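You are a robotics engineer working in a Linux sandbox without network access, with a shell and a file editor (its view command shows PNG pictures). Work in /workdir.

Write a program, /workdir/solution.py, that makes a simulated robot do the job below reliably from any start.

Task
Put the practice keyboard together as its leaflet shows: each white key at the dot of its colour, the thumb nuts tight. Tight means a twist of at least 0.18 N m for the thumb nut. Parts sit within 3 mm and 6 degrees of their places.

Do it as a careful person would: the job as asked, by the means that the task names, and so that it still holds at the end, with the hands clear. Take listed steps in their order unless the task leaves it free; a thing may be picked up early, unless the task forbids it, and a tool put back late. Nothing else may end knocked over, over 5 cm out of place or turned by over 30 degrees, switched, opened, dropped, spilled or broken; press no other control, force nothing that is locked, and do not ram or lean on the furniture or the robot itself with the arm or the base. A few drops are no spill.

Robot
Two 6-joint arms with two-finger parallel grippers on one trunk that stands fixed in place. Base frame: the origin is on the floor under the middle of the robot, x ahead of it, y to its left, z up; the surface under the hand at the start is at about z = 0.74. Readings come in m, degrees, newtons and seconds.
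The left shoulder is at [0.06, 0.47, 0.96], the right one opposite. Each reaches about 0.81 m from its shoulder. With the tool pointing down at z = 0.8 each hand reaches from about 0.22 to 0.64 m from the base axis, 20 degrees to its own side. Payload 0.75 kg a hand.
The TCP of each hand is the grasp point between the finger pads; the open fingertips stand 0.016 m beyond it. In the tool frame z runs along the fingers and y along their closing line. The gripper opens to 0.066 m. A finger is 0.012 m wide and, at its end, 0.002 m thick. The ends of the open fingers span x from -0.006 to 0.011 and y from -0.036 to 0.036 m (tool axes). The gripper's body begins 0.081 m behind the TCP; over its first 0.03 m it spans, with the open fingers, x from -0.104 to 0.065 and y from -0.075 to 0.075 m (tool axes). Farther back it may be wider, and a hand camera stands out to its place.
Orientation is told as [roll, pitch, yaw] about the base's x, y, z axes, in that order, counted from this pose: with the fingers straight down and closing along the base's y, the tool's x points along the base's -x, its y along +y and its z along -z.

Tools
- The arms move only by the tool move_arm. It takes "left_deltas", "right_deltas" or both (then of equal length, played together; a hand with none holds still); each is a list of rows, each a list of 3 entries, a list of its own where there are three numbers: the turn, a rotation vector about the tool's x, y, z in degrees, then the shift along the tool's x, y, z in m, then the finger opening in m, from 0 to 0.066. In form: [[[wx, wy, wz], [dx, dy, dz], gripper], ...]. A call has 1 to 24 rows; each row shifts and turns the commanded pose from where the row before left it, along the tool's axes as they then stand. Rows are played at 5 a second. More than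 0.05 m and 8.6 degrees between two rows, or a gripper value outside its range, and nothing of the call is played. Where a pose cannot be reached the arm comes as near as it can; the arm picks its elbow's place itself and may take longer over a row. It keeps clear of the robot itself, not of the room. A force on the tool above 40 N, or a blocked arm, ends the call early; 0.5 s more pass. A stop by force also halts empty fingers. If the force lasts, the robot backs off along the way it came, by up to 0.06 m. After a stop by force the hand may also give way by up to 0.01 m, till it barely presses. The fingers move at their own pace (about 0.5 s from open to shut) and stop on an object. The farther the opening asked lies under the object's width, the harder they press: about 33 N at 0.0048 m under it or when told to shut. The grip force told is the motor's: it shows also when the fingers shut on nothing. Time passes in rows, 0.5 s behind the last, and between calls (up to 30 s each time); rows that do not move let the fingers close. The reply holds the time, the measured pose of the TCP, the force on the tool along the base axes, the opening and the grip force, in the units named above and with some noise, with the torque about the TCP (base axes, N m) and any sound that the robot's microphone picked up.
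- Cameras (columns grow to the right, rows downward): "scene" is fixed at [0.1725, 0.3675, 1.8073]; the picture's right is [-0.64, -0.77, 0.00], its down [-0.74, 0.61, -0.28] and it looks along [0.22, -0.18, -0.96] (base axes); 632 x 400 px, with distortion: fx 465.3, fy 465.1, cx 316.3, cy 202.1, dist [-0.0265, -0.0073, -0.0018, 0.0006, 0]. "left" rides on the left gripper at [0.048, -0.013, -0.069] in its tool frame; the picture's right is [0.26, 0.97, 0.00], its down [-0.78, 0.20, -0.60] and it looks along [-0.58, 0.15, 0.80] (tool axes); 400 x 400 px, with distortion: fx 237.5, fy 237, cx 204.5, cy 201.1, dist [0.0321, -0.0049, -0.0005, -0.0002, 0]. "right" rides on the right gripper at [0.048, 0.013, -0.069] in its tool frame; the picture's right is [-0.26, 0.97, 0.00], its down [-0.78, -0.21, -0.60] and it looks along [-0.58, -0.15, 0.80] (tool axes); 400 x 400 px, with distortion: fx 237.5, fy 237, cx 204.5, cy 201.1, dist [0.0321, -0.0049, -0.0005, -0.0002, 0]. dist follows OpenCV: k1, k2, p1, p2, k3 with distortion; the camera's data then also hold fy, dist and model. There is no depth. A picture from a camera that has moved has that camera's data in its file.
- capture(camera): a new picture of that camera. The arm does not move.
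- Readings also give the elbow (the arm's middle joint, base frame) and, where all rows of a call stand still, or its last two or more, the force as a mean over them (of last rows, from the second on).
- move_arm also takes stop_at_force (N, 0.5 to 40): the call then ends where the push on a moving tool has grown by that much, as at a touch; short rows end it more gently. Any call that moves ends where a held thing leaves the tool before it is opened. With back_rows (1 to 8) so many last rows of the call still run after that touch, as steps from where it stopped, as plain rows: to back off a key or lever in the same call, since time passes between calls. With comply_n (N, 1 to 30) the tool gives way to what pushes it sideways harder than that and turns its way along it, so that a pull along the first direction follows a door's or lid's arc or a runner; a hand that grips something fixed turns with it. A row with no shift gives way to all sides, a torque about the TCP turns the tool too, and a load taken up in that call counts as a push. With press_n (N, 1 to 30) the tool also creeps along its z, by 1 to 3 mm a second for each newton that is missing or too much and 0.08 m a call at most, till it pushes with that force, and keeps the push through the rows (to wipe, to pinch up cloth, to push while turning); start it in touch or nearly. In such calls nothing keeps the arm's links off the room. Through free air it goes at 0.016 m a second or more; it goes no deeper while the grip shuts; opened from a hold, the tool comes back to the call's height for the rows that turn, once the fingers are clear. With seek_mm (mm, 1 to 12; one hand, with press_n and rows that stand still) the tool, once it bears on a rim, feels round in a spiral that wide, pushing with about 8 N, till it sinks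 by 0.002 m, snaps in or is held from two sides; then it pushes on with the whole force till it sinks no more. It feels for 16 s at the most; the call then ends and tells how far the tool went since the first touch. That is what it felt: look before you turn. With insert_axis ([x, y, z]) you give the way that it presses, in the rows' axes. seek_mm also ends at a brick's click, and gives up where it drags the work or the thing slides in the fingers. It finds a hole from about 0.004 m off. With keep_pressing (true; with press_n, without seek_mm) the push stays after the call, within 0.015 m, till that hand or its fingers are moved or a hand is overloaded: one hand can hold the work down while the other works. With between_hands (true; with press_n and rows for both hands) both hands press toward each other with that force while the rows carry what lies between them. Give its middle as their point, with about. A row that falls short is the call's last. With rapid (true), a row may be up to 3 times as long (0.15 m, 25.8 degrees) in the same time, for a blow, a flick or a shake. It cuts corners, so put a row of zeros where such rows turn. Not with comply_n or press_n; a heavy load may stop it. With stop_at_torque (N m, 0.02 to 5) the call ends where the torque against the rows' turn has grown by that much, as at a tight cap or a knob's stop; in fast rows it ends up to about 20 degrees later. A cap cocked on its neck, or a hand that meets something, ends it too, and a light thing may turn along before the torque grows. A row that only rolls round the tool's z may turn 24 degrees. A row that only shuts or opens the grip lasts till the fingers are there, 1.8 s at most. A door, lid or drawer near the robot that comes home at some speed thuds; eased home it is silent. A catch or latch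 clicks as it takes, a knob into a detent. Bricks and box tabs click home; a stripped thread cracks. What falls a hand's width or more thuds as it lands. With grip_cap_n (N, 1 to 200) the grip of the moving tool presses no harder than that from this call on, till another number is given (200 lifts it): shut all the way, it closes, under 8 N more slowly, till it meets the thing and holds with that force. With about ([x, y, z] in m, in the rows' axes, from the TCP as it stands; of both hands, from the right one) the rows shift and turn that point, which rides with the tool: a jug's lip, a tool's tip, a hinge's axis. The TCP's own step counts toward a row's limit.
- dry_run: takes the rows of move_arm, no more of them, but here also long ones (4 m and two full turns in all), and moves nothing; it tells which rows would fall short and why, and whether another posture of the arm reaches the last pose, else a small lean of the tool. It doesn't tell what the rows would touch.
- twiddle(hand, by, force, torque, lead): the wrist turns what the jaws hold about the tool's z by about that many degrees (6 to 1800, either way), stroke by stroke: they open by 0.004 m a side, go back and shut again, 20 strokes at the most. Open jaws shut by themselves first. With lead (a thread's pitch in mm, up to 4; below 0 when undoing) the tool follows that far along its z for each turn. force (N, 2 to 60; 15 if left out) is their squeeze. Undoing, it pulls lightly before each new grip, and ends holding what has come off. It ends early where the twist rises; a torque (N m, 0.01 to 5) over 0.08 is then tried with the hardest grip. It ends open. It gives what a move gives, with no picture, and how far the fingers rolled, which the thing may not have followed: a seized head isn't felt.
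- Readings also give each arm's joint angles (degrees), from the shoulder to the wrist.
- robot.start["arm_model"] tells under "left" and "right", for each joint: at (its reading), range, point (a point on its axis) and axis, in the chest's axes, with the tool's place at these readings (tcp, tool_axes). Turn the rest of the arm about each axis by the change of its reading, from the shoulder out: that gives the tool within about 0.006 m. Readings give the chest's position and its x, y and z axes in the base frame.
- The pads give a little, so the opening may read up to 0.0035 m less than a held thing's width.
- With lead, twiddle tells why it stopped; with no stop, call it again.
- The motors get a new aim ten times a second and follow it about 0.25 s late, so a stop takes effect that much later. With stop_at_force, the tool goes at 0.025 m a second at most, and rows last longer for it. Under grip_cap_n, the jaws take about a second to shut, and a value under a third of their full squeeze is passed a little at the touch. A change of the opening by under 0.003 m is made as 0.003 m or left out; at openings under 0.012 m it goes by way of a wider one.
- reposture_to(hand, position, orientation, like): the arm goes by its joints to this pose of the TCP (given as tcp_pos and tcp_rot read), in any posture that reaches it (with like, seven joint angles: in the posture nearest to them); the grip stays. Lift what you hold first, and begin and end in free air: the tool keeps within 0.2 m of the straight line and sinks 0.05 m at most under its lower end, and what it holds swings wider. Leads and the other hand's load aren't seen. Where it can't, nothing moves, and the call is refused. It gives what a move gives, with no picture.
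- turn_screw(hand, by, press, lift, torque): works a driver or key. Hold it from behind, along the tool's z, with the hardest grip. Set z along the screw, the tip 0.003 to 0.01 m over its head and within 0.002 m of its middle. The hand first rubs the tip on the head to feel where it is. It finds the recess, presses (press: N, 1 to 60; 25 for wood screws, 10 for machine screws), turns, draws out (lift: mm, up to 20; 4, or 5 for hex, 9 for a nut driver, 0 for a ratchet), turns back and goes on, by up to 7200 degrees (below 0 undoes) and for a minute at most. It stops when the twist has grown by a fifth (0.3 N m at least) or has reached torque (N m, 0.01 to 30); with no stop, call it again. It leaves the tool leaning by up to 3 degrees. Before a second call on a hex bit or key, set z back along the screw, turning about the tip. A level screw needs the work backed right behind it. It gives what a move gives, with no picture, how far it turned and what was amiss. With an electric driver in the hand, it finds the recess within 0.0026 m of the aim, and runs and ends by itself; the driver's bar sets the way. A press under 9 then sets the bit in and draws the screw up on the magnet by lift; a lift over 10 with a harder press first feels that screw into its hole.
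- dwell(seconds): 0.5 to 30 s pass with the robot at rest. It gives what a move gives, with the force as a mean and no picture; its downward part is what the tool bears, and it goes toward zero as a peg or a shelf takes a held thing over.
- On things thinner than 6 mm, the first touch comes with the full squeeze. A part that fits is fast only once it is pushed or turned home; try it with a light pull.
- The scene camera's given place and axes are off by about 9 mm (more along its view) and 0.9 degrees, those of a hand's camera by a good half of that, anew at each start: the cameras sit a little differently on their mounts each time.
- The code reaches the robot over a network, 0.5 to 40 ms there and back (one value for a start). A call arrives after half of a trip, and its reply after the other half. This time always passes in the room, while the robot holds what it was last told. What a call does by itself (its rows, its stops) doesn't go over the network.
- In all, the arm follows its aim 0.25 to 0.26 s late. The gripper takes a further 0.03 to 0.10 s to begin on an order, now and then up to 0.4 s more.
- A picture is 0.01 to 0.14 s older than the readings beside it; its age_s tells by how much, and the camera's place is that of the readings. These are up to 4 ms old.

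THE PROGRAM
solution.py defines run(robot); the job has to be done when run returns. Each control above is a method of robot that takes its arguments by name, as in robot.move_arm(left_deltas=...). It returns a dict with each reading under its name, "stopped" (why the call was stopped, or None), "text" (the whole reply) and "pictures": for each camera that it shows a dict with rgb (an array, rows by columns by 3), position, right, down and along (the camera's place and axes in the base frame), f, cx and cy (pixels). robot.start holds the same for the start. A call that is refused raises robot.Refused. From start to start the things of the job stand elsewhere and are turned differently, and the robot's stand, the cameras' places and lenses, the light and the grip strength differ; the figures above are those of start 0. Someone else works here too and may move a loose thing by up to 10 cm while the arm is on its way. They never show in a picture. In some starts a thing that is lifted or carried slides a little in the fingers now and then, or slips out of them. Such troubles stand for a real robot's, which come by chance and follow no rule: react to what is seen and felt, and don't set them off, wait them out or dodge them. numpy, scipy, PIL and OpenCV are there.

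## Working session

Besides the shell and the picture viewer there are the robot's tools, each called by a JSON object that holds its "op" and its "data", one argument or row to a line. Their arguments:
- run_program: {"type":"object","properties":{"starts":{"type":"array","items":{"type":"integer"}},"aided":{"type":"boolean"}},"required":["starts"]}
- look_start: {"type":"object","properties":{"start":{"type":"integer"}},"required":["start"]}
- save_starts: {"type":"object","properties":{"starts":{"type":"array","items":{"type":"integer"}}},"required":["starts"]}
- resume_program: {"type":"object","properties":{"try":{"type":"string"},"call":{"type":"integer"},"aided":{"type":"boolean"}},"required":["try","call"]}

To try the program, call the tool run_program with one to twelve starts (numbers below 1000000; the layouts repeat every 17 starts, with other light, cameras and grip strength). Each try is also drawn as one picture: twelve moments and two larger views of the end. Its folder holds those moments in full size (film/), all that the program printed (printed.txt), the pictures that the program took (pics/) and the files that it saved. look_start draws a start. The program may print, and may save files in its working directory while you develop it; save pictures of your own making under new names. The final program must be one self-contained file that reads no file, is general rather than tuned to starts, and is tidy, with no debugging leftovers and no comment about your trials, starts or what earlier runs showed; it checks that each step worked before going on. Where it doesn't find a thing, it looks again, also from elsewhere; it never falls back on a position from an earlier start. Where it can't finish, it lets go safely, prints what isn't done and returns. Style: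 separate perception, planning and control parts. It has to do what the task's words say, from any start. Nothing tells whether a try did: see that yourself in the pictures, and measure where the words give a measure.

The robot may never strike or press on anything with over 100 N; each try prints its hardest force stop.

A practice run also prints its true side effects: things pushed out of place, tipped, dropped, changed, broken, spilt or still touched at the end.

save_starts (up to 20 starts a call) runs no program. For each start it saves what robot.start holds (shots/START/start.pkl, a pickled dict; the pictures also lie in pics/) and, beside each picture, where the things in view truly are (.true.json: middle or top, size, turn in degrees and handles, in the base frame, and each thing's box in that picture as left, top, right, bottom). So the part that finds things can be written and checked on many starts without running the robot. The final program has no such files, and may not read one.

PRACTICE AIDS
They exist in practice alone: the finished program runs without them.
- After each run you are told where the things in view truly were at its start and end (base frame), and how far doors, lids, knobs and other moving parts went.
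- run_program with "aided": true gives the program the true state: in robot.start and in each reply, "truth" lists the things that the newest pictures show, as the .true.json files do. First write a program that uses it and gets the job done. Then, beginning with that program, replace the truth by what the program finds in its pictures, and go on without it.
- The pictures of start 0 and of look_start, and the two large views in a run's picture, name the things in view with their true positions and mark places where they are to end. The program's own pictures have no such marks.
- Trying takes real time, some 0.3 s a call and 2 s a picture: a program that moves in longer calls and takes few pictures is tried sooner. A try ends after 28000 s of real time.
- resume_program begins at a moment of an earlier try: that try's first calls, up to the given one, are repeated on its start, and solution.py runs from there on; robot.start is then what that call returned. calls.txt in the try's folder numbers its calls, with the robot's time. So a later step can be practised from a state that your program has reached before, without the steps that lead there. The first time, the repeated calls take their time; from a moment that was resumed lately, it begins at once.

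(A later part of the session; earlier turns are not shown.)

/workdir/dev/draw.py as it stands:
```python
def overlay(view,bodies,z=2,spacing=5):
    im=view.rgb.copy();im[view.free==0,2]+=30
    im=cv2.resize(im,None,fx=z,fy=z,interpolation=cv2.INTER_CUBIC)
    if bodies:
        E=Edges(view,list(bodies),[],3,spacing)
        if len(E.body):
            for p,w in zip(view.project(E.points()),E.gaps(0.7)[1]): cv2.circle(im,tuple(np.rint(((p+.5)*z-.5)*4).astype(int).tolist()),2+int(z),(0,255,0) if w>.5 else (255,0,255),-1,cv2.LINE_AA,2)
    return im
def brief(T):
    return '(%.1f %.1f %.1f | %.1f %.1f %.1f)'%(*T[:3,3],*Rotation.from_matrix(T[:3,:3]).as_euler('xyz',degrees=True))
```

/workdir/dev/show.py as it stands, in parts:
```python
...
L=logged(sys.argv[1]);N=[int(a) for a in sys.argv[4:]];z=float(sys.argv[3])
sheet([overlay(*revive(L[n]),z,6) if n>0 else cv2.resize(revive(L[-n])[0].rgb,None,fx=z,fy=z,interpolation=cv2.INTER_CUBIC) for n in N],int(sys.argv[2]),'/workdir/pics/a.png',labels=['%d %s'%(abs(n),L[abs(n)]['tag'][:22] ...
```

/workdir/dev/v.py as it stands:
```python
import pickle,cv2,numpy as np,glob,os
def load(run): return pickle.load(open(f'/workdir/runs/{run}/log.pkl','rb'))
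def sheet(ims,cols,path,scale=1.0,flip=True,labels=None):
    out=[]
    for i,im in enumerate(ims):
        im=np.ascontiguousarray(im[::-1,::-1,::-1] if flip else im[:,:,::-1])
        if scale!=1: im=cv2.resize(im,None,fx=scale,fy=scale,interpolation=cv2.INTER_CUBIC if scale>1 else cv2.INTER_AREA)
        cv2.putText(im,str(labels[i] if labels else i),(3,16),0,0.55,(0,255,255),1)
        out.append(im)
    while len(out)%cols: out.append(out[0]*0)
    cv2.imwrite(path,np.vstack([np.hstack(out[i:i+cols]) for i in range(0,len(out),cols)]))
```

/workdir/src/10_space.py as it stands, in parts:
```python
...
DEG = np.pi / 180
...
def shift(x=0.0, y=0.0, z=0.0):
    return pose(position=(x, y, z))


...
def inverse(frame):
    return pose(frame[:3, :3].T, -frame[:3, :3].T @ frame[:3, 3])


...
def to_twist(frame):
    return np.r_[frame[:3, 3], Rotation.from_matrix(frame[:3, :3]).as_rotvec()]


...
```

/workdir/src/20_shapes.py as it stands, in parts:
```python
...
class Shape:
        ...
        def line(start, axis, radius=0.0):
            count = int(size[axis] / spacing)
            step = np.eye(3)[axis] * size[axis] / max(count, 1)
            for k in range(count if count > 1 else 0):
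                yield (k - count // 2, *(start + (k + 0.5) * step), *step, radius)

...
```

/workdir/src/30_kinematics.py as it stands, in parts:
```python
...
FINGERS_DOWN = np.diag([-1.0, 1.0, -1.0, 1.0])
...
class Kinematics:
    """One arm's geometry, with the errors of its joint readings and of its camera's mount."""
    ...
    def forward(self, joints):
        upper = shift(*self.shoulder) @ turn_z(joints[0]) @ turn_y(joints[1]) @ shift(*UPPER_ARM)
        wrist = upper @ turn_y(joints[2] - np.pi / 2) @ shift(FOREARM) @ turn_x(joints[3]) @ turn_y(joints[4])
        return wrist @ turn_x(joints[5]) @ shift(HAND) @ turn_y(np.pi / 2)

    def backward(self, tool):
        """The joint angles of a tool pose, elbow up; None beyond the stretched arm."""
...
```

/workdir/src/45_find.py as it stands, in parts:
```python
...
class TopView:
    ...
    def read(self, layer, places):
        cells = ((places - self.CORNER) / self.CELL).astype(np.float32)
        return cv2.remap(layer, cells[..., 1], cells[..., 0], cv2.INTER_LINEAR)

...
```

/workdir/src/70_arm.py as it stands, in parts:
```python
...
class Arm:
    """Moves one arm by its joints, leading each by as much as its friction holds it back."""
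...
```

{"op": "run_program", "data": {
  "starts": [0,3]
}}

```text
start 0: the program ran to its end; ended at 305 s after 290 calls; force stops 0; side effects: none; picture: runs/009_start0/film.png
truly, at the start (base frame, m): key bed middle [0.427, 0.189, 0.791], turned -90.0 degrees; do key middle [0.436, 0.516, 0.758], turned -90.0 degrees; re key middle [0.436, 0.387, 0.758], turned -90.0 degrees; mi key middle [0.435, 0.602, 0.758], turned -90.0 degrees; fa key middle [0.436, 0.344, 0.758], turned -90.0 degrees; sol key middle [0.436, 0.473, 0.758], turned -90.0 degrees; la key middle [0.436, 0.559, 0.758], turned -90.0 degrees; si key middle [0.436, 0.43, 0.758], turned -90.0 degrees; sharp key middle [0.451, 0.037, 0.763], turned -90.0 degrees; sharp key middle [0.451, -0.002, 0.763], turned -90.0 degrees; sharp key middle [0.451, -0.041, 0.763], turned -90.0 degrees; sharp key middle [0.522, -0.08, 0.763], turned -81.0 degrees; sharp key middle [0.451, -0.119, 0.763], turned -90.0 degrees; cheek block middle [0.438, -0.167, 0.767], turned -90.0 degrees; cheek block middle [0.317, -0.216, 0.767], turned -90.0 degrees; key stop rail middle [0.237, 0.36, 0.757], turned 86.0 degrees
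truly, at the end (base frame, m): key bed middle [0.427, 0.189, 0.791], turned -90.0 degrees; do key middle [0.436, 0.516, 0.758], turned -90.0 degrees; re key middle [0.436, 0.387, 0.758], turned -90.0 degrees; mi key middle [0.435, 0.602, 0.758], turned -90.0 degrees; fa key middle [0.436, 0.344, 0.758], turned -90.0 degrees; sol key middle [0.436, 0.473, 0.758], turned -90.0 degrees; la key middle [0.436, 0.559, 0.758], turned -90.0 degrees; si key middle [0.436, 0.43, 0.758], turned -90.0 degrees; sharp key middle [0.451, 0.037, 0.763], turned -90.0 degrees; sharp key middle [0.451, -0.002, 0.763], turned -90.0 degrees; sharp key middle [0.451, -0.041, 0.763], turned -90.0 degrees; sharp key middle [0.522, -0.08, 0.763], turned -81.0 degrees; sharp key middle [0.451, -0.119, 0.763], turned -90.0 degrees; cheek block middle [0.438, -0.167, 0.767], turned -90.0 degrees; cheek block middle [0.317, -0.216, 0.767], turned -90.0 degrees; key stop rail middle [0.237, 0.36, 0.757], turned 86.0 degrees

start 3: the program ran to its end; ended at 304 s after 290 calls; force stops 0; side effects: none; picture: runs/009_start3/film.png
truly, at the start (base frame, m): key bed middle [0.448, -0.048, 0.791], turned -92.0 degrees; do key middle [0.468, 0.279, 0.758], turned -92.0 degrees; re key middle [0.464, 0.15, 0.758], turned -92.0 degrees; mi key middle [0.47, 0.365, 0.758], turned -92.0 degrees; fa key middle [0.463, 0.107, 0.758], turned -92.0 degrees; sol key middle [0.466, 0.236, 0.758], turned -92.0 degrees; la key middle [0.446, 0.327, 0.758], turned -90.0 degrees; si key middle [0.465, 0.193, 0.758], turned -92.0 degrees; sharp key middle [0.467, -0.2, 0.763], turned -92.0 degrees; sharp key middle [0.466, -0.239, 0.763], turned -92.0 degrees; sharp key middle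 [0.465, -0.278, 0.763], turned -92.0 degrees; sharp key middle [0.463, -0.317, 0.763], turned -92.0 degrees; sharp key middle [0.462, -0.356, 0.763], turned -92.0 degrees; cheek block middle [0.421, -0.407, 0.767], turned 90.0 degrees; cheek block middle [0.446, -0.457, 0.767], turned -92.0 degrees; key stop rail middle [0.245, 0.185, 0.757], turned -97.0 degrees
truly, at the end (base frame, m): key bed middle [0.448, -0.048, 0.791], turned -92.0 degrees; do key middle [0.468, 0.279, 0.758], turned -92.0 degrees; re key middle [0.464, 0.15, 0.758], turned -92.0 degrees; mi key middle [0.47, 0.365, 0.758], turned -92.0 degrees; fa key middle [0.463, 0.107, 0.758], turned -92.0 degrees; sol key middle [0.466, 0.236, 0.758], turned -92.0 degrees; la key middle [0.446, 0.327, 0.758], turned -90.0 degrees; si key middle [0.465, 0.193, 0.758], turned -92.0 degrees; sharp key middle [0.467, -0.2, 0.763], turned -92.0 degrees; sharp key middle [0.466, -0.239, 0.763], turned -92.0 degrees; sharp key middle [0.465, -0.278, 0.763], turned -92.0 degrees; sharp key middle [0.463, -0.317, 0.763], turned -92.0 degrees; sharp key middle [0.462, -0.356, 0.763], turned -92.0 degrees; cheek block middle [0.421, -0.407, 0.767], turned 90.0 degrees; cheek block middle [0.446, -0.457, 0.767], turned -92.0 degrees; key stop rail middle [0.245, 0.185, 0.757], turned -97.0 degrees
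```

```bash
cd /workdir && cat runs/009_start0/trace.txt | cut -c1-300 | head -40; python3 -c "import matplotlib; print(matplotlib.__version__)"; cat > dev/d1.py <<'EOF'
exec(open('/workdir/dev/lib.py').read())
img=np.full((700,1500,3),255,np.uint8)
for r,run in enumerate(('009_start0','009_start3')):
    L=pickle.load(open(f'/workdir/runs/{run}/dyn.pkl','rb'))
    for e in L[:4]: print(e[0],(e[1][-1]-e[2])/DEG)
    q=L[2][1][-1]
    for j in range(6):
        E=[e for e in L if e[0]=='j%d'%j];c=np.array([e[1][-1][j]-q[j] for e in E])/DEG;m=np.array([e[2]-q for e in E])/DEG
        s=110/np.abs(c).max();P=np.c_[125+250*j+c*s,175+350*r-m[:,j]*s].astype(np.int32)
        cv2.line(img,(250*j,175+350*r),(250*j+250,175+350*r),(200,200,200));cv2.line(img,(250*j+125,350*r),(250*j+125,350+350*r),(200,200,200));cv2.line(img,(250*j+15,350*r+285),(250*j+235,65+350*r),(200,200,200))
        cv2.polylines(img,[P],False,(200,0,0),1)
        for p in P: cv2.circle(img,tuple(map(int,p)),2,(0,0,200),-1)
        cv2.putText(img,'j%d amp %.1f'%(j,np.abs(c).max()),(250*j+5,350*r+20),0,.5,(0,0,0))
        print(j,'others range',np.ptp(m,axis=0))
    for t in('dither','ramp','wait'):
        print(t);print(np.array([(e[1][-1]-e[2])/DEG for e in L if e[0]==t]).T)
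cv2.imwrite('/workdir/pics/a.png',img)
EOF
python3 dev/d1.py
```

```text
1 1s clock: 0.7
left_tcp_pos: [0.344, 0.2379, 1.0108]
left_tcp_rot: [0.4, 0.4, -0.1]
left_ft_force: [-0.8, 0.0, -0.5]
left_mean force: [-0.34, 0.3, -0.3]
left_wrist_torque: [0.03, -0.04, -0.01]
left_grip_width: 0.0659
left_gripper_force: 0.0
left_joint angles: [39.3, 2.4, 0.0, 96.5, 0.0, 81.6, 39.1]
left_elbow: [0.116, 0.424, 1.2568]
right_tcp_pos: [0.2862, -0.0472, 1.0406]
right_tcp_rot: [-0.6, 0.3, 0.1]
right_ft_force: [2.1, 5.0, 3.6]
right_mean force: [1.47, 3.39, 2.39]
right_wrist_torque: [-0.22, 0.02, -0.02]
right_grip_width: 0.0659
right_gripper_force: 0.0
right_joint angles: [61.8, 25.8, 0.0, 57.3, 0.1, 97.6, 61.7]
right_elbow: [0.147, -0.3077, 1.204]
left joints allow a turn about the tool's z of: [210.0, -130.0]
chest position: [0.0001, -0.0, 0.96]
chest axes: [[1.0, 0.0, 0.0], [0.0, 1.0, 0.0], [0.0, 0.0, 1.0]]
2 1s   ! dry_run None every row is in reach
2 1s every row is in reach
2 1s [-51.05  19.77 102.4   26.4   45.35 112.27]
zero [-0.01  0.01 -0.01 -0.    0.   -0.01]
far [-0.05  0.46  0.51 -0.11 -0.48  0.18]
rest [-0.09  0.45  0.5   0.19 -0.45 -0.24]
rest [-0.07  0.47  0.39  0.15 -0.37 -0.17]
0 others range [1.53 0.29 0.42 0.71 0.62 0.9 ]
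1 others range [0.31 2.81 0.37 0.91 0.54 0.79]
2 others range [0.31 0.35 1.82 0.7  0.63 0.72]
3 others range [0.12 0.12 0.44 2.32 0.51 0.58]
4 others range [0.2  0.11 0.34 0.87 2.01 0.85]
5 others range [0.18 0.05 0.21 0.72 0.45 1.55]
dither
[[-0.22 -0.17 -0.22 -0.26 -0.25 -0.21 -0.25 -0.27 -0.27 -0.25 -0.31 -0.32]
 [-0.22  0.02 -0.66 -0.05 -0.49 -0.61 -0.46  0.02  0.03 -0.45 -0.69  0.25]
 [-0.32 -0.38 -0.35 -0.38 -0.3  -0.42 -0.41 -0.43 -0.39 -0.46 -0.28 -0.35]
 [-0.1  -0.37 -0.28 -0.43  0.01 -0.03 -0.25 -0.07  0.03  0.06 -0.06 -0.16]
 [ 0.    0.08 -0.09  0.16  0.04  0.08  0.5  -0.01  0.15  0.22  0.41 -0.06]
 [ 0.23  0.23  0.27  0.32 -0.04  0.08 -0.03  0.04 -0.14 -0.32  0.05 -0.09]]
ramp
[[-0.31 -0.58 -0.43 -0.19 -0.11 -0.38 -0.47 -0.29 -0.26 -0.59 -0.18 -0.35]
 [-1.58  0.76 -1.63  0.37 -1.6  -1.42  0.5  -1.48  0.65 -0.65  0.64  0.31]
 [ 0.37 -0.82 -0.   -0.69 -0.82 -0.21 -0.53 -0.03 -0.68 -0.75  0.2   0.03]
 [ 0.12  0.21  0.01 -0.32 -0.34 -0.52  0.05  0.05 -0.37  0.09  0.22 -0.56]
 [-0.07  0.56  0.22  0.4   0.55  0.38  0.26  0.93  0.27  0.5   0.54  0.03]
 [-0.36 -0.41  0.14 -0.13  0.07  0.31 -0.03 -0.12 -0.53 -0.05  0.1   0.31]]
wait
[[-0.35 -0.56 -0.4  -0.2  -0.26 -0.35 -0.37 -0.31 -0.27 -0.5  -0.2  -0.34]
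 [-1.48  0.67 -1.51  0.36 -1.46 -1.31  0.45 -1.4   0.52 -0.6   0.52  0.23]
 [ 0.22 -0.6  -0.05 -0.61 -0.7  -0.34 -0.37 -0.07 -0.47 -0.7   0.18  0.05]
 [ 0.15  0.26  0.06 -0.37 -0.11 -0.47  0.1  -0.05 -0.16  0.06  0.18 -0.4 ]
 [ 0.04  0.45  0.18  0.43  0.5   0.48  0.17  0.73  0.24  0.54  0.48  0.13]
 [-0.32 -0.46  0.   -0.02 -0.21  0.3  -0.09 -0.09 -0.43 -0.08  0.06  0.22]]
zero [ 0.02  0.03 -0.06 -0.08  0.08  0.03]
far [ 0.01 -1.28  0.37  0.49 -0.26 -0.15]
rest [ 0.   -1.22  0.2   0.36 -0.06 -0.22]
rest [-0.01 -1.15  0.14  0.37 -0.06 -0.23]
0 others range [1.3  0.6  0.39 0.38 0.43 0.74]
1 others range [0.19 2.8  0.44 0.76 0.7  1.14]
2 others range [0.2  0.19 2.15 0.95 0.48 1.3 ]
3 others range [0.13 0.09 0.48 2.18 0.43 1.03]
4 others range [0.09 0.1  0.36 0.56 1.95 0.93]
5 others range [0.07 0.08 0.28 0.18 0.23 2.09]
dither
[[-0.06 -0.16 -0.01 -0.15 -0.23 -0.23 -0.26 -0.43 -0.14 -0.36 -0.15 -0.28]
 [ 0.08  0.17 -0.24  0.28  0.17 -0.1   0.    0.29  0.16 -0.28 -0.31  0.22]
 [-0.59 -0.29 -0.49 -0.37 -0.71 -0.7  -0.42 -0.74 -0.33 -0.63 -0.35 -0.46]
 [ 0.06  0.26  0.06  0.13  0.08  0.1  -0.16  0.25  0.12  0.13  0.2   0.16]
 [ 0.24 -0.02  0.3   0.02  0.53  0.43  0.4   0.6   0.48  0.33  0.35  0.44]
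 [ 0.17 -0.19  0.03 -0.09 -0.06  0.08  0.13 -0.22  0.05 -0.19 -0.09 -0.14]]
ramp
[[-0.4  -0.48 -0.47 -0.04 -0.2  -0.53 -0.47 -0.26 -0.11 -0.69 -0.16 -0.33]
 [-1.13  1.02 -1.13  0.92 -1.28 -1.11  0.9  -1.04  1.   -0.22  1.23  0.66]
 [-0.14 -0.82 -0.14 -1.   -0.8  -0.23 -0.72 -0.31 -0.97 -0.77 -0.62  0.04]
 [ 0.43  0.35 -0.16 -0.2   0.07  0.26  0.18  0.51 -0.36  0.39  0.22 -0.24]
 [ 0.49  0.69  0.28  0.91  0.66  0.39  0.67  1.12  0.47  0.3   0.98 -0.01]
 [-0.75 -0.67  0.31  0.06 -0.48 -0.19 -0.09 -0.29 -0.13 -0.39 -0.18 -0.02]]
wait
[[-0.4  -0.31 -0.45 -0.06 -0.24 -0.51 -0.35 -0.32 -0.19 -0.67 -0.19 -0.33]
 [-1.06  0.92 -1.04  0.87 -1.09 -1.03  0.81 -0.96  0.95 -0.24  1.13  0.63]
 [-0.23 -0.71 -0.22 -0.88 -0.73 -0.35 -0.46 -0.38 -0.89 -0.66 -0.66  0.02]
 [ 0.42  0.19 -0.14 -0.18  0.15  0.24  0.12  0.36 -0.15  0.37  0.18 -0.11]
 [ 0.51  0.66  0.31  0.82  0.63  0.43  0.29  0.9   0.54  0.38  0.94  0.02]
 [-0.74 -0.41  0.22  0.09 -0.56 -0.15  0.   -0.33  0.1  -0.49 -0.23 -0.19]]Traceback (most recent call last):
  File "<string>", line 1, in <module>
    import matplotlib; print(matplotlib.__version__)
    ^^^^^^^^^^^^^^^^^
ModuleNotFoundError: No module named 'matplotlib'
```

View /workdir/pics/a.png

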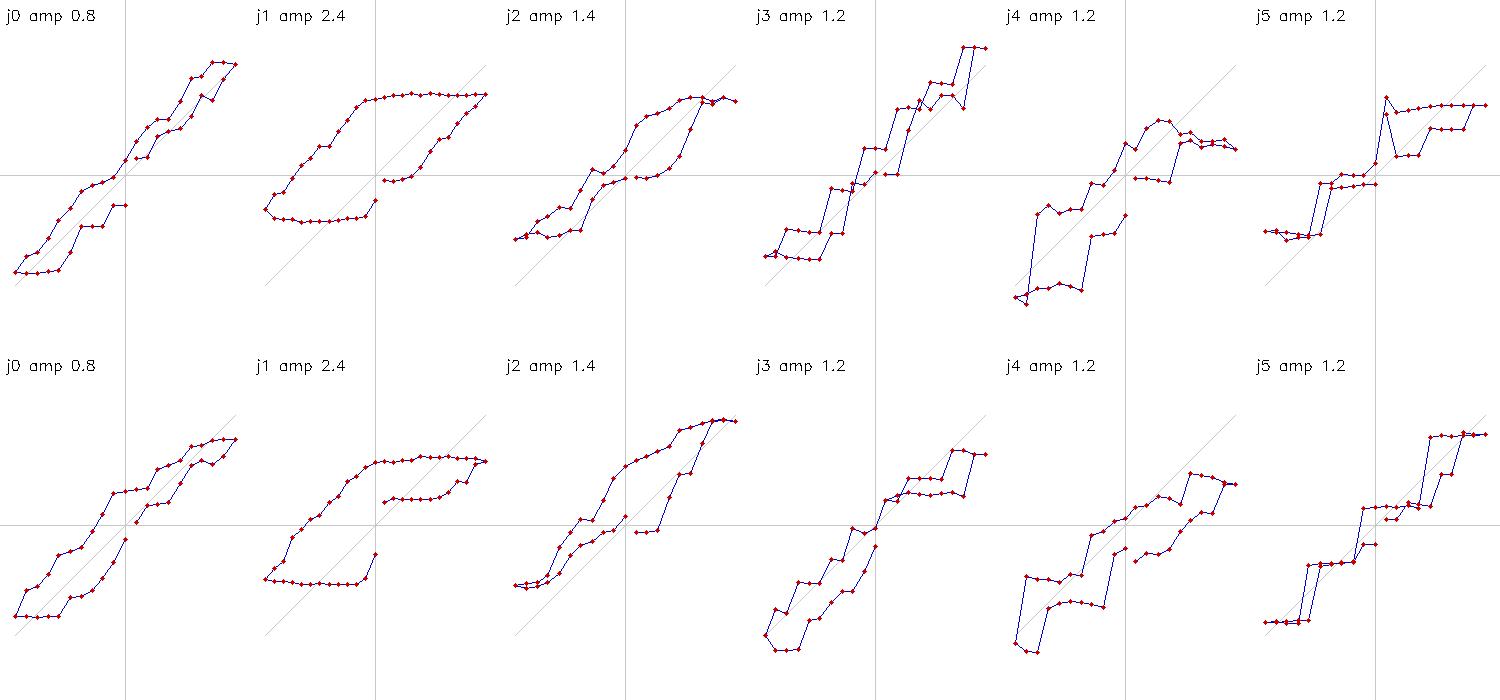

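```bash
cd /workdir && cat > dev/d2.py <<'EOF'
exec(open('/workdir/dev/lib.py').read())
S=pickle.load(open('/workdir/shots/0/start.pkl','rb'));K=Kinematics(S['arm_model']['left'],S['chest position'])
def jac(q):
    T=K.forward(q);return np.array([np.r_[(K.forward(q+d)[:3,3]-T[:3,3])/1000,to_twist(K.forward(q+d)@inverse(T))[3:]]/1e-4 for d in 1e-4*np.eye(6)])
L=pickle.load(open(f'/workdir/runs/009_start0/dyn.pkl','rb'));q=L[2][1][-1]
f=lambda v,p=2:' '.join('%5.*f'%(p,x) for x in v)
for tag in('j5','j4'):
  for e in L:
    if e[0]==tag:
        c=e[1][-1];T=K.forward(c);M=K.forward(e[2])
        print(tag,'%5.2f'%((c-q).sum()/DEG),'| q',f((e[2]-q)/DEG),'| err',f(M[:3,3]-T[:3,3],1),'| tau',f(-jac(e[2])@np.r_[e[4],e[5]]))
EOF
python3 dev/d2.py
```

```text
j5  0.12 | q  0.38 -0.12  0.31 -0.39 -0.46  0.66 | err   0.8   1.7  -0.8 | tau -0.16 -0.07 -0.01 -0.00  0.12  0.03
j5  0.24 | q  0.25 -0.12  0.34  0.32 -0.07  0.21 | err   1.0   3.0  -0.5 | tau -0.36 -0.17 -0.86  0.08 -0.35  0.04
j5  0.36 | q  0.24 -0.12  0.31  0.31 -0.05  0.21 | err   1.0   2.9  -0.4 | tau -0.24 -0.24 -0.86  0.09 -0.34  0.00
j5  0.48 | q  0.24 -0.12  0.31  0.31 -0.05  0.21 | err   1.0   2.9  -0.4 | tau -0.59 -0.14 -0.87  0.08 -0.43  0.06
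j5  0.60 | q  0.25 -0.14  0.32  0.30 -0.06  0.51 | err   1.0   2.9  -0.3 | tau  0.30 -0.15 -0.04  0.08  0.15  0.00
j5  0.72 | q  0.25 -0.13  0.33  0.31 -0.08  0.50 | err   1.0   2.9  -0.4 | tau -0.29 -0.25 -0.12 -0.09  0.06 -0.02
j5  0.84 | q  0.24 -0.11  0.31  0.30 -0.07  0.49 | err   1.0   2.8  -0.4 | tau -0.21 -0.06 -0.33  0.02 -0.12  0.04
j5  0.96 | q  0.24 -0.11  0.31  0.30 -0.07  0.49 | err   1.0   2.8  -0.4 | tau -0.43  0.00 -0.28 -0.07 -0.18  0.04
j5  1.08 | q  0.24 -0.13  0.34  0.30 -0.10  0.76 | err   0.9   2.8  -0.4 | tau -0.55 -0.02 -0.14 -0.15 -0.06 -0.01
j5  1.20 | q  0.24 -0.13  0.34  0.30 -0.10  0.76 | err   0.9   2.8  -0.4 | tau  0.25 -0.03 -0.16  0.12  0.04  0.02
j5  1.08 | q  0.24 -0.13  0.34  0.30 -0.10  0.76 | err   0.9   2.8  -0.4 | tau  0.17  0.01 -0.07  0.03  0.04 -0.02
j5  0.96 | q  0.24 -0.13  0.34  0.30 -0.10  0.76 | err   0.9   2.8  -0.4 | tau -0.09 -0.03 -0.17  0.03 -0.02  0.03
j5  0.84 | q  0.24 -0.13  0.34  0.30 -0.10  0.76 | err   0.9   2.8  -0.4 | tau -0.10  0.22 -0.11 -0.04 -0.06 -0.01
j5  0.72 | q  0.24 -0.13  0.34  0.30 -0.10  0.76 | err   0.9   2.8  -0.4 | tau -0.24 -0.12 -0.31 -0.06 -0.12 -0.02
j5  0.60 | q  0.23 -0.14  0.36  0.31 -0.10  0.74 | err   0.8   2.8  -0.4 | tau -0.12  0.02 -0.06 -0.04  0.01 -0.01
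j5  0.48 | q  0.21 -0.10  0.26  0.20 -0.20  0.73 | err   0.9   1.9  -0.3 | tau  0.47  0.42  1.46 -0.15  0.64 -0.03
j5  0.36 | q  0.20 -0.11  0.31  0.21 -0.22  0.70 | err   0.8   2.0  -0.4 | tau  0.29  0.22  1.07 -0.17  0.46 -0.06
j5  0.24 | q  0.20 -0.13  0.35  0.23 -0.25  0.68 | err   0.7   2.1  -0.5 | tau  0.03  1.08  1.82 -0.31  0.60 -0.01
j5  0.12 | q  0.27 -0.09  0.32 -0.29 -0.10  0.84 | err  -0.1   2.4  -1.2 | tau -0.19 -0.69 -1.36  0.12 -0.48 -0.02
j5  0.00 | q  0.30 -0.13  0.35 -0.02 -0.15  0.13 | err   0.6   2.8  -0.8 | tau -0.56 -0.26 -0.59  0.01 -0.18  0.03
j5 -0.12 | q  0.27 -0.13  0.37  0.12 -0.19 -0.01 | err   0.7   2.7  -0.7 | tau -0.02 -0.45 -0.58  0.14 -0.07  0.01
j5 -0.24 | q  0.27 -0.13  0.37  0.12 -0.19 -0.01 | err   0.7   2.7  -0.7 | tau -0.23  0.05 -0.13  0.02  0.00  0.04
j5 -0.36 | q  0.27 -0.14  0.37  0.12 -0.17  0.00 | err   0.7   2.7  -0.6 | tau -0.23 -0.48 -0.76  0.08 -0.24  0.02
j5 -0.48 | q  0.27 -0.11  0.32  0.13 -0.12 -0.09 | err   0.8   2.7  -0.6 | tau -0.17 -0.19  0.13  0.00  0.18  0.03
j5 -0.60 | q  0.27 -0.11  0.32  0.13 -0.12 -0.09 | err   0.8   2.7  -0.6 | tau  0.35  0.22  0.50  0.06  0.35  0.01
j5 -0.72 | q  0.25 -0.11  0.33  0.16 -0.09 -0.69 | err   0.7   2.8  -0.7 | tau  0.17  0.45  0.77 -0.13  0.17 -0.03
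j5 -0.84 | q  0.25 -0.11  0.33  0.16 -0.09 -0.69 | err   0.7   2.8  -0.7 | tau -0.06  0.18  0.74 -0.20  0.23 -0.05
j5 -0.96 | q  0.24 -0.11  0.35  0.18 -0.10 -0.71 | err   0.6   2.8  -0.8 | tau -0.00  0.27  0.57 -0.16  0.07 -0.04
j5 -1.08 | q  0.25 -0.11  0.39  0.16 -0.17 -0.61 | err   0.6   2.8  -0.9 | tau -0.17  0.80  1.28 -0.32  0.36 -0.05
j5 -1.20 | q  0.25 -0.14  0.43  0.17 -0.18 -0.62 | err   0.5   2.9  -0.9 | tau  0.35  0.61  1.07 -0.12  0.38 -0.04
j5 -1.08 | q  0.25 -0.13  0.43  0.18 -0.20 -0.63 | err   0.5   2.9  -1.0 | tau -0.05  0.25  0.90 -0.15  0.33 -0.00
j5 -0.96 | q  0.25 -0.13  0.43  0.18 -0.20 -0.63 | err   0.5   2.9  -1.0 | tau  0.14  0.09  0.60 -0.11  0.25 -0.04
j5 -0.84 | q  0.24 -0.14  0.45  0.18 -0.20 -0.65 | err   0.4   2.9  -1.0 | tau  0.36  0.26  0.79 -0.08  0.34 -0.02
j5 -0.72 | q  0.24 -0.13  0.45  0.19 -0.21 -0.66 | err   0.4   2.9  -1.1 | tau -0.28  0.52  0.78 -0.22  0.16 -0.01
j5 -0.60 | q  0.25 -0.14  0.47  0.19 -0.22 -0.65 | err   0.4   3.0  -1.1 | tau -0.18  0.37  0.72 -0.22  0.18 -0.05
j5 -0.48 | q  0.23 -0.11  0.42  0.11 -0.07 -0.14 | err   0.1   3.1  -1.2 | tau  0.06 -0.53 -1.37  0.19 -0.49 -0.02
j5 -0.36 | q  0.23 -0.12  0.42  0.10 -0.05 -0.13 | err   0.1   3.1  -1.1 | tau -0.19 -0.63 -1.26  0.08 -0.48 -0.05
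j5 -0.24 | q  0.24 -0.13  0.44  0.10 -0.06 -0.13 | err   0.1   3.2  -1.1 | tau -0.52 -0.25 -1.00  0.02 -0.40  0.01
j5 -0.12 | q  0.24 -0.12  0.39  0.09 -0.04 -0.11 | err   0.2   3.1  -1.0 | tau -0.12 -0.27 -1.01  0.09 -0.41 -0.07
j5  0.00 | q  0.23 -0.12  0.37  0.08 -0.01 -0.10 | err   0.2   3.0  -0.9 | tau -0.07 -0.05 -0.82  0.11 -0.45  0.01
j4  0.12 | q  0.18 -0.10  0.21  0.08 -0.03 -0.02 | err   0.6   1.5  -0.1 | tau -0.17 -0.14 -0.58  0.08 -0.20  0.01
j4  0.24 | q  0.18 -0.10  0.21  0.08 -0.03 -0.02 | err   0.8   1.1  -0.1 | tau -0.45 -0.30 -0.70  0.04 -0.24  0.04
j4  0.36 | q  0.19 -0.11  0.24  0.09 -0.06 -0.03 | err   0.9   0.8  -0.1 | tau  0.24  0.63  1.31 -0.06  0.62  0.05
j4  0.48 | q  0.18 -0.12  0.28  0.11 -0.09 -0.05 | err   1.0   0.6  -0.1 | tau  0.29  0.64  0.96 -0.01  0.43  0.05
j4  0.60 | q  0.22 -0.15  0.28 -0.13  0.34  0.34 | err   0.3   1.5  -0.3 | tau  0.30  0.07 -0.07  0.05  0.10 -0.02
j4  0.72 | q  0.21 -0.14  0.27 -0.11  0.38  0.23 | err   0.5   1.2  -0.2 | tau  0.25  0.27  0.11 -0.03  0.13 -0.04
j4  0.84 | q  0.26 -0.16  0.33 -0.12  0.29  0.36 | err   0.7   1.0  -0.3 | tau  0.67  0.02  0.28  0.12  0.39 -0.00
j4  0.96 | q  0.25 -0.16  0.32 -0.10  0.34  0.25 | err   0.9   0.7  -0.2 | tau  0.80  0.39  0.63  0.09  0.52 -0.02
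j4  1.08 | q  0.29 -0.18  0.46 -0.16  0.31  0.38 | err   0.6   1.0  -0.8 | tau  0.68  0.55  1.92 -0.09  1.03  0.02
j4  1.20 | q  0.30 -0.20  0.51 -0.15  0.28  0.38 | err   0.8   0.8  -0.8 | tau -0.03  0.40  0.70 -0.09  0.40  0.01
j4  1.08 | q  0.28 -0.16  0.46 -0.10  0.39  0.33 | err   0.6   1.3  -0.9 | tau  0.11  0.15  0.57  0.02  0.44  0.05
j4  0.96 | q  0.28 -0.18  0.50 -0.08  0.37  0.31 | err   0.4   1.8  -1.0 | tau -0.13  0.37  0.97 -0.19  0.53  0.01
j4  0.84 | q  0.28 -0.18  0.50 -0.08  0.37  0.31 | err   0.2   2.2  -1.1 | tau  0.26 -0.43 -0.41  0.15  0.07 -0.00
j4  0.72 | q  0.28 -0.17  0.53 -0.14  0.47  0.33 | err  -0.3   3.0  -1.4 | tau -0.96 -0.99 -1.86  0.02 -0.77  0.01
j4  0.60 | q  0.25 -0.17  0.53  0.14  0.44  0.02 | err   0.0   3.4  -1.2 | tau -0.24 -0.08  0.03 -0.04  0.00  0.02
j4  0.48 | q  0.27 -0.14  0.44  0.16  0.58  0.04 | err   0.2   4.0  -1.0 | tau -0.12 -0.23 -0.27  0.06 -0.22  0.02
j4  0.36 | q  0.26 -0.13  0.42  0.16  0.59  0.04 | err   0.0   4.2  -1.1 | tau -0.11  0.10 -1.27  0.14 -0.87 -0.01
j4  0.24 | q  0.25 -0.16  0.44  0.11  0.51  0.07 | err  -0.2   4.3  -1.1 | tau -0.99 -0.68 -2.11  0.07 -1.04  0.01
j4  0.12 | q  0.28 -0.19  0.43 -0.21  0.28  0.60 | err  -0.6   3.7  -1.0 | tau  0.18 -0.17 -0.23  0.07 -0.19  0.01
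j4  0.00 | q  0.27 -0.15  0.36 -0.20  0.34  0.50 | err  -0.6   4.0  -1.1 | tau -0.39 -0.42 -0.78 -0.07 -0.48 -0.02
j4 -0.12 | q  0.24 -0.17  0.42  0.12  0.05  0.15 | err  -0.0   3.9  -0.9 | tau -0.01 -0.44 -0.95  0.20 -0.57  0.04
j4 -0.24 | q  0.26 -0.18  0.43  0.47 -0.12 -0.18 | err   0.8   4.2  -0.4 | tau -0.55 -0.13 -0.32 -0.06 -0.36  0.04
j4 -0.36 | q  0.23 -0.17  0.41  0.48 -0.10 -0.20 | err   0.6   4.4  -0.5 | tau -0.49 -0.71 -1.53  0.15 -0.84 -0.00
j4 -0.48 | q  0.21 -0.19  0.39  0.28 -0.37  0.02 | err   0.3   3.4  -0.4 | tau -0.02 -0.06 -0.48  0.01 -0.44  0.00
j4 -0.60 | q  0.21 -0.19  0.39  0.28 -0.37  0.02 | err   0.2   3.8  -0.4 | tau -0.07  0.30  0.03 -0.14 -0.24 -0.06
j4 -0.72 | q  0.21 -0.19  0.40  0.26 -0.42  0.13 | err   0.0   4.1  -0.5 | tau  0.03 -0.58 -1.46  0.16 -0.76 -0.04
j4 -0.84 | q  0.18 -0.16  0.32  0.27 -0.33  0.01 | err  -0.1   4.3  -0.5 | tau -0.24 -1.05 -2.24  0.22 -1.05 -0.03
j4 -0.96 | q  0.19 -0.11  0.26  0.05 -0.43  0.10 | err  -0.3   4.0  -0.7 | tau  0.07 -0.87 -2.49  0.30 -1.33 -0.05
j4 -1.08 | q  0.30 -0.13  0.28 -0.07 -1.41  0.28 | err   1.0   1.8  -0.3 | tau  0.09 -0.40 -0.36  0.10  0.05  0.01
j4 -1.20 | q  0.29 -0.12  0.29 -0.01 -1.33  0.22 | err   0.8   2.5  -0.5 | tau -0.16 -0.25 -0.99  0.10 -0.40  0.01
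j4 -1.08 | q  0.29 -0.11  0.25 -0.02 -1.31  0.24 | err   1.0   2.0  -0.3 | tau  0.25 -0.62 -1.63  0.31 -0.61 -0.01
j4 -0.96 | q  0.27 -0.10  0.21 -0.01 -1.24  0.13 | err   1.2   1.6  -0.1 | tau -0.24 -0.15 -0.40  0.03 -0.12  0.02
j4 -0.84 | q  0.27 -0.10  0.21 -0.01 -1.24  0.13 | err   1.3   1.2  -0.1 | tau -0.13 -0.38 -0.49  0.05 -0.10 -0.00
j4 -0.72 | q  0.26 -0.08  0.20  0.03 -1.19  0.19 | err   1.4   0.9  -0.1 | tau  0.26  0.32  1.05 -0.06  0.60  0.01
j4 -0.60 | q  0.27 -0.08  0.22  0.04 -1.21  0.18 | err   1.6   0.6  -0.1 | tau -0.05  0.74  1.04 -0.15  0.47  0.03
j4 -0.48 | q  0.28 -0.13  0.36 -0.05 -1.26  0.22 | err   1.1   0.6  -0.5 | tau  0.46  0.79  2.30 -0.17  1.19  0.04
j4 -0.36 | q  0.32 -0.14  0.40 -0.30 -0.67  0.60 | err   0.2   2.4  -1.1 | tau -0.10 -0.37 -1.35  0.16 -0.57  0.01
j4 -0.24 | q  0.32 -0.15  0.40 -0.30 -0.65  0.61 | err   0.3   2.0  -0.9 | tau -0.09 -0.33  0.12 -0.01  0.21  0.01
j4 -0.12 | q  0.38 -0.15  0.40 -0.29 -0.64  0.57 | err   0.8   2.0  -0.9 | tau  0.18 -0.28 -0.36  0.15 -0.01  0.02
j4  0.00 | q  0.37 -0.10  0.29 -0.39 -0.45  0.65 | err   0.8   1.6  -0.8 | tau  0.01  0.12  0.00  0.07  0.08  0.05
```

```bash
cd /workdir
cat > dev/d3.py <<'EOF'
exec(open('/workdir/dev/lib.py').read())
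f=lambda v,p=2:' '.join('%5.*f'%(p,x) for x in v)
for s in (0,3):
  S=pickle.load(open(f'/workdir/shots/{s}/start.pkl','rb'))
  class R: start=S
  a=Arm(R,'left');K=a.kinematics;T0=K.forward(a.joints);print(S['left_tcp_pos'],S['left_tcp_rot'])
  E=shift(*T0[:3,3])@FINGERS_DOWN@inverse(T0)
  L=pickle.load(open(f'/workdir/runs/009_start{s}/dyn.pkl','rb'))
  for tag in('rest','j0','j1','j2','j3','j4','j5','dither','wait'):
    A=np.array([e[1][-1]-e[2] for e in L if e[0]==tag])/DEG;B=np.array([K.backward(E@K.forward(e[1][-1]))-e[2] for e in L if e[0]==tag])/DEG
    print(tag.ljust(7),f(A.mean(0)),'|',f(B.mean(0)),'|',f(B.std(0)))
for s in range(17):
  S=pickle.load(open(f'/workdir/shots/{s}/start.pkl','rb'));print(S['left_tcp_pos'],S['left_tcp_rot'],S['right_tcp_pos'],S['right_tcp_rot'])
EOF
python3 dev/d3.py
```

```text
[0.344, 0.2378, 1.0108] [0.4, 0.4, -0.1]
rest    -0.08  0.46  0.44  0.17 -0.41 -0.20 | -0.07  0.35  0.51  0.50 -0.83 -0.68 |  0.01  0.01  0.06  0.02  0.04  0.04
j0      -0.03  0.27  0.11 -0.12 -0.06 -0.01 | -0.02  0.17  0.18  0.21 -0.48 -0.48 |  0.13  0.09  0.11  0.14  0.14  0.21
j1       0.00 -0.47  0.09 -0.08 -0.13 -0.04 |  0.01 -0.57  0.16  0.25 -0.56 -0.51 |  0.07  1.00  0.10  0.26  0.13  0.20
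j2      -0.08  0.34 -0.10 -0.16 -0.08  0.05 | -0.08  0.24 -0.03  0.18 -0.50 -0.43 |  0.08  0.10  0.31  0.19  0.14  0.19
j3      -0.26  0.21 -0.24 -0.13  0.14 -0.10 | -0.25  0.10 -0.17  0.20 -0.28 -0.57 |  0.03  0.03  0.12  0.21  0.12  0.14
j4      -0.26  0.15 -0.36 -0.00  0.22 -0.21 | -0.25  0.04 -0.29  0.33 -0.21 -0.69 |  0.05  0.03  0.10  0.19  0.38  0.21
j5      -0.25  0.12 -0.36 -0.18  0.13 -0.11 | -0.24  0.02 -0.29  0.16 -0.29 -0.58 |  0.03  0.01  0.05  0.15  0.08  0.30
dither  -0.25 -0.28 -0.37 -0.14  0.12  0.05 | -0.24 -0.38 -0.31  0.19 -0.30 -0.42 |  0.04  0.31  0.06  0.15  0.17  0.18
wait    -0.34 -0.42 -0.29 -0.06  0.37 -0.09 | -0.34 -0.51 -0.24  0.27 -0.05 -0.56 |  0.11  0.92  0.32  0.23  0.19  0.21
[0.3467, 0.0711, 0.9892] [0.5, 0.4, 0.0]
rest    -0.01 -1.18  0.17  0.36 -0.06 -0.22 | -0.01 -1.22  0.44  0.75 -0.84 -0.77 |  0.01  0.03  0.03  0.00  0.00  0.01
j0      -0.01 -0.78  0.01  0.15  0.01 -0.02 | -0.01 -0.82  0.27  0.53 -0.76 -0.57 |  0.16  0.16  0.11  0.10  0.12  0.18
j1      -0.00 -0.28  0.03  0.06 -0.01  0.01 | -0.00 -0.32  0.29  0.45 -0.78 -0.54 |  0.06  0.90  0.11  0.15  0.16  0.22
j2      -0.04  0.51 -0.28 -0.02  0.10  0.07 | -0.04  0.47 -0.01  0.37 -0.67 -0.48 |  0.06  0.06  0.30  0.24  0.12  0.34
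j3      -0.18  0.43 -0.37  0.15  0.25 -0.12 | -0.18  0.39 -0.10  0.53 -0.52 -0.67 |  0.03  0.02  0.12  0.23  0.11  0.19
j4      -0.21  0.41 -0.45  0.06  0.26 -0.07 | -0.21  0.37 -0.19  0.44 -0.52 -0.61 |  0.02  0.03  0.11  0.12  0.35  0.21
j5      -0.17  0.37 -0.41 -0.04  0.28  0.05 | -0.17  0.33 -0.15  0.35 -0.50 -0.50 |  0.01  0.02  0.08  0.05  0.04  0.18
dither  -0.20  0.04 -0.51  0.11  0.34 -0.04 | -0.20  0.00 -0.25  0.50 -0.43 -0.59 |  0.11  0.21  0.15  0.09  0.18  0.12
wait    -0.34 -0.01 -0.51  0.12  0.54 -0.22 | -0.34 -0.03 -0.27  0.50 -0.23 -0.76 |  0.16  0.94  0.28  0.21  0.26  0.27
[0.344, 0.2378, 1.0108] [0.4, 0.4, -0.1] [0.2862, -0.0478, 1.0409] [-0.7, 0.4, 0.1]
[0.3085, 0.1744, 1.0698] [0.4, 0.3, -0.1] [0.3261, -0.1368, 0.9974] [-0.6, 0.3, 0.0]
[0.2749, 0.0938, 1.0714] [0.6, 0.3, 0.0] [0.333, -0.12, 0.9971] [-0.6, 0.5, 0.1]
[0.3467, 0.0711, 0.9892] [0.5, 0.4, 0.0] [0.4582, -0.3338, 1.0158] [-0.3, 0.5, 0.1]
[0.2799, 0.0778, 1.0853] [0.6, 0.3, 0.0] [0.3566, -0.2862, 1.0217] [-0.3, 0.4, 0.1]
[0.3192, 0.1531, 1.0347] [0.6, 0.4, -0.1] [0.3225, -0.147, 1.0305] [-0.5, 0.4, 0.1]
[0.2779, 0.0824, 1.0611] [0.6, 0.4, -0.1] [0.3186, -0.1548, 1.0314] [-0.5, 0.4, 0.1]
[0.2805, 0.0728, 1.056] [0.7, 0.4, 0.0] [0.3458, -0.2356, 1.0228] [-0.4, 0.3, 0.1]
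[0.3407, 0.0984, 1.0443] [0.7, 0.5, 0.0] [0.3635, -0.2069, 1.0459] [-0.4, 0.5, 0.0]
[0.3492, 0.0583, 1.0112] [0.6, 0.4, -0.1] [0.3295, -0.258, 1.0816] [-0.4, 0.4, 0.0]
[0.2765, 0.0871, 1.0655] [0.6, 0.5, -0.1] [0.3593, -0.2134, 1.0574] [-0.3, 0.5, 0.0]
[0.3409, 0.0962, 0.9971] [0.6, 0.4, -0.1] [0.355, -0.2211, 1.0769] [-0.4, 0.4, 0.1]
[0.3275, 0.135, 1.0343] [0.6, 0.4, -0.1] [0.3482, -0.2318, 1.0407] [-0.3, 0.4, 0.0]
[0.3282, 0.1326, 0.995] [0.5, 0.4, -0.1] [0.3701, -0.1949, 1.0314] [-0.4, 0.5, 0.1]
[0.3469, 0.0702, 0.9867] [0.7, 0.5, -0.1] [0.3097, -0.172, 1.0577] [-0.4, 0.4, 0.1]
[0.3761, 0.2634, 1.0054] [0.2, 0.5, 0.0] [0.3375, -0.1051, 0.9963] [-0.6, 0.5, 0.1]
[0.3491, 0.0605, 1.0059] [0.7, 0.5, -0.1] [0.3097, -0.1713, 1.071] [-0.5, 0.3, 0.0]
```

```bash
cd /workdir && sed -i "s/for tag in('j5','j4'):/for tag in('j2',):/" dev/d2.py && python3 dev/d2.py | cut -c1-120 && sed "s/('j2',)/('j3',)/" dev/d2.py > /tmp/d2.py && python3 /tmp/d2.py | head -8; grep -c . runs/009_start0/trace.txt; tail -3 runs/009_start0/trace.txt
```

```text
j2  0.14 | q -0.02 -0.55 -0.04  0.39  0.07 -0.20 | err   1.7  -1.0   5.7 | tau -0.09  0.80 -0.16  0.00 -0.40  0.01
j2  0.28 | q -0.03 -0.53 -0.05  0.39  0.07 -0.21 | err   2.3  -1.7   6.4 | tau -0.05  1.28  1.43 -0.24  0.26 -0.01
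j2  0.42 | q -0.02 -0.49 -0.01  0.22  0.15 -0.11 | err   2.2  -2.0   6.3 | tau -0.14  1.21  0.55 -0.18 -0.03 -0.02
j2  0.56 | q -0.05 -0.49  0.08  0.27  0.08 -0.19 | err   2.4  -2.5   6.7 | tau  0.51  1.58  1.37 -0.10  0.28 -0.02
j2  0.70 | q -0.00 -0.47  0.23  0.18  0.17 -0.14 | err   2.3  -2.0   6.3 | tau  0.26  1.57  1.51 -0.24  0.43 -0.04
j2  0.84 | q  0.00 -0.45  0.58  0.16  0.07 -0.15 | err   1.7  -1.3   5.1 | tau  0.18  1.22  1.08 -0.10  0.11  0.02
j2  0.98 | q -0.03 -0.44  0.93  0.23 -0.15 -0.25 | err   1.1  -1.2   4.1 | tau  0.48  1.32  1.14 -0.05  0.26  0.03
j2  1.12 | q -0.03 -0.39  0.89  0.29 -0.07 -0.30 | err   1.7  -1.6   4.6 | tau  0.01  1.67  1.70 -0.24  0.34  0.03
j2  1.26 | q  0.04 -0.45  0.98 -0.07  0.05  0.10 | err   1.5  -1.5   4.9 | tau  0.53  0.84  0.20  0.06  0.06 -0.03
j2  1.40 | q  0.02 -0.41  0.94 -0.01  0.15  0.04 | err   2.0  -2.1   5.5 | tau  0.26  1.03  0.46 -0.01  0.05 -0.01
j2  1.26 | q  0.01 -0.41  0.99  0.01  0.11  0.01 | err   1.4  -1.3   4.6 | tau  0.05  0.46 -0.05 -0.02 -0.11 -0.04
j2  1.12 | q  0.04 -0.36  0.93 -0.08  0.24  0.10 | err   0.8  -0.3   3.7 | tau -0.02  0.55 -0.64  0.04 -0.41 -0.02
j2  0.98 | q  0.08 -0.40  0.99  0.00  0.07  0.07 | err   0.7   0.3   3.1 | tau  0.04  0.85  0.38  0.01 -0.16  0.03
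j2  0.84 | q  0.08 -0.40  0.99  0.00  0.07  0.07 | err   0.2   1.0   2.3 | tau  0.12  0.19 -1.41  0.26 -0.85  0.01
j2  0.70 | q  0.09 -0.38  0.95 -0.01  0.09  0.09 | err  -0.3   1.5   1.7 | tau -0.33 -0.17 -1.72  0.13 -0.89 -0.02
j2  0.56 | q  0.09 -0.38  0.85 -0.05  0.18  0.16 | err  -0.6   2.0   1.4 | tau -0.54 -0.80 -2.73  0.28 -1.36  0.01
j2  0.42 | q  0.07 -0.36  0.78  0.36  0.19 -0.32 | err  -0.1   2.6   1.2 | tau -0.25 -0.11 -0.60  0.09 -0.50  0.02
j2  0.28 | q  0.07 -0.34  0.74  0.35  0.20 -0.31 | err  -0.5   3.2   0.5 | tau -0.34 -0.35 -1.56  0.16 -0.92  0.01
j2  0.14 | q  0.07 -0.36  0.64  0.45  0.06 -0.34 | err  -0.3   2.9   0.6 | tau -0.34 -0.48 -2.40  0.22 -1.16 -0.03
j2  0.00 | q  0.02 -0.33  0.31  0.43  0.25 -0.37 | err  -0.2   2.4   1.3 | tau -0.91 -0.69 -2.88  0.10 -1.50 -0.05
j2 -0.14 | q  0.05 -0.32  0.10  0.33  0.41 -0.21 | err  -0.1   2.7   1.4 | tau -0.55 -0.61 -3.00  0.29 -1.52 -0.01
j2 -0.28 | q  0.08 -0.31  0.03  0.11  0.13 -0.09 | err  -0.3   2.1   0.9 | tau  0.37 -0.03 -0.99  0.17 -0.62 -0.04
j2 -0.42 | q  0.10 -0.34  0.08  0.06  0.01 -0.04 | err  -0.9   2.6   0.2 | tau -0.02 -0.58 -2.07  0.25 -1.04 -0.04
j2 -0.56 | q  0.10 -0.29 -0.20  0.03  0.07 -0.14 | err  -0.6   2.2   0.4 | tau -0.02 -0.70 -2.79  0.40 -1.32 -0.01
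j2 -0.70 | q  0.13 -0.30 -0.42  0.05  0.22 -0.05 | err  -0.2   2.5   0.8 | tau -0.48  0.18 -0.47 -0.05 -0.57 -0.02
j2 -0.84 | q  0.11 -0.29 -0.42  0.19  0.19 -0.17 | err  -0.5   3.1   0.2 | tau -0.48 -0.38 -1.97  0.14 -1.13 -0.04
j2 -0.98 | q  0.11 -0.29 -0.53  0.22  0.15 -0.16 | err  -0.6   3.1   0.0 | tau -0.45 -1.18 -3.09  0.32 -1.46 -0.03
j2 -1.12 | q  0.13 -0.31 -0.59  0.15  0.16 -0.16 | err  -0.9   3.6  -0.3 | tau -0.92 -0.91 -2.61  0.13 -1.26 -0.01
j2 -1.26 | q  0.08 -0.20 -0.79  0.28  0.28 -0.17 | err  -0.9   3.6  -0.8 | tau -0.50 -0.43 -1.94  0.28 -1.18  0.09
j2 -1.40 | q  0.10 -0.21 -0.83  0.23  0.27 -0.01 | err  -1.2   4.1  -1.4 | tau -0.86 -0.85 -2.70  0.27 -1.52  0.06
j2 -1.26 | q  0.09 -0.24 -0.76  0.33  0.12 -0.09 | err  -0.6   3.3  -0.5 | tau -0.17 -0.51 -1.97  0.30 -1.05  0.05
j2 -1.12 | q  0.10 -0.27 -0.73  0.40 -0.02 -0.14 | err   0.2   2.5   0.5 | tau  0.35  0.65  0.02  0.16 -0.30  0.06
j2 -0.98 | q  0.11 -0.23 -0.79  0.37 -0.04 -0.00 | err   0.9   1.5   1.2 | tau -0.11  0.96  1.42 -0.21  0.40  0.05
j2 -0.84 | q  0.10 -0.23 -0.77  0.51 -0.10 -0.13 | err   1.7   0.9   2.0 | tau  0.27  0.50  0.81  0.03  0.40  0.05
j2 -0.70 | q  0.17 -0.24 -0.71 -0.06 -0.10  0.32 | err   1.2   0.3   2.0 | tau  0.08  0.61  0.31 -0.06  0.04 -0.00
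j2 -0.56 | q  0.21 -0.23 -0.70 -0.17 -0.06  0.33 | err   1.6  -0.0   2.5 | tau  0.42  0.58  1.41 -0.10  0.73  0.01
j2 -0.42 | q  0.25 -0.25 -0.31 -0.19 -0.19  0.35 | err   1.0   0.9   1.4 | tau  0.40  1.36  2.30 -0.25  0.86 -0.02
j2 -0.28 | q  0.24 -0.26 -0.13 -0.03 -0.18  0.27 | err   1.2   1.2   1.4 | tau  0.03  0.60  1.63 -0.22  0.66  0.01
j2 -0.14 | q  0.26 -0.27 -0.10 -0.02 -0.22  0.28 | err   1.8   0.7   2.1 | tau  0.39  0.67  1.17 -0.05  0.46  0.02
j2  0.00 | q  0.24 -0.25 -0.05 -0.01 -0.05  0.23 | err   1.8   0.8   2.3 | tau  0.03  0.77  0.83 -0.12  0.39  0.02
j3  0.12 | q  0.23 -0.25 -0.03  0.00 -0.06  0.21 | err   1.4   0.7   2.1 | tau  0.05  0.28  0.21 -0.08  0.15 -0.03
j3  0.24 | q  0.24 -0.25  0.00  0.01 -0.09  0.20 | err   1.2   0.7   1.9 | tau  0.19  0.52  0.46 -0.09  0.23 -0.05
j3  0.36 | q  0.31 -0.24  0.03  0.49 -0.12  0.01 | err   2.2   1.5   2.0 | tau -0.17  0.72  0.63 -0.12  0.20  0.00
j3  0.48 | q  0.27 -0.25  0.09  0.81 -0.17 -0.18 | err   2.3   1.6   1.9 | tau -0.30  0.79  0.97 -0.23  0.37  0.01
j3  0.60 | q  0.28 -0.20  0.01  0.72 -0.01 -0.10 | err   1.9   1.5   1.7 | tau -0.01  0.48  0.71 -0.06  0.36  0.03
j3  0.72 | q  0.25 -0.21  0.09  0.87 -0.14 -0.17 | err   1.7   1.3   1.4 | tau  0.35  0.74  1.79 -0.11  0.73  0.06
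j3  0.84 | q  0.26 -0.24  0.16  0.86 -0.22 -0.08 | err   1.3   1.3   1.2 | tau -0.10  1.16  1.66 -0.22  0.43  0.06
j3  0.96 | q  0.30 -0.21  0.13  0.72 -0.20  0.06 | err   1.1   1.3   0.9 | tau  0.35  1.01  1.70 -0.04  0.59  0.12
25
2 1s   ! dry_run None every row is in reach
2 1s every row is in reach
2 1s [-51.05  19.77 102.4   26.4   45.35 112.27]
```

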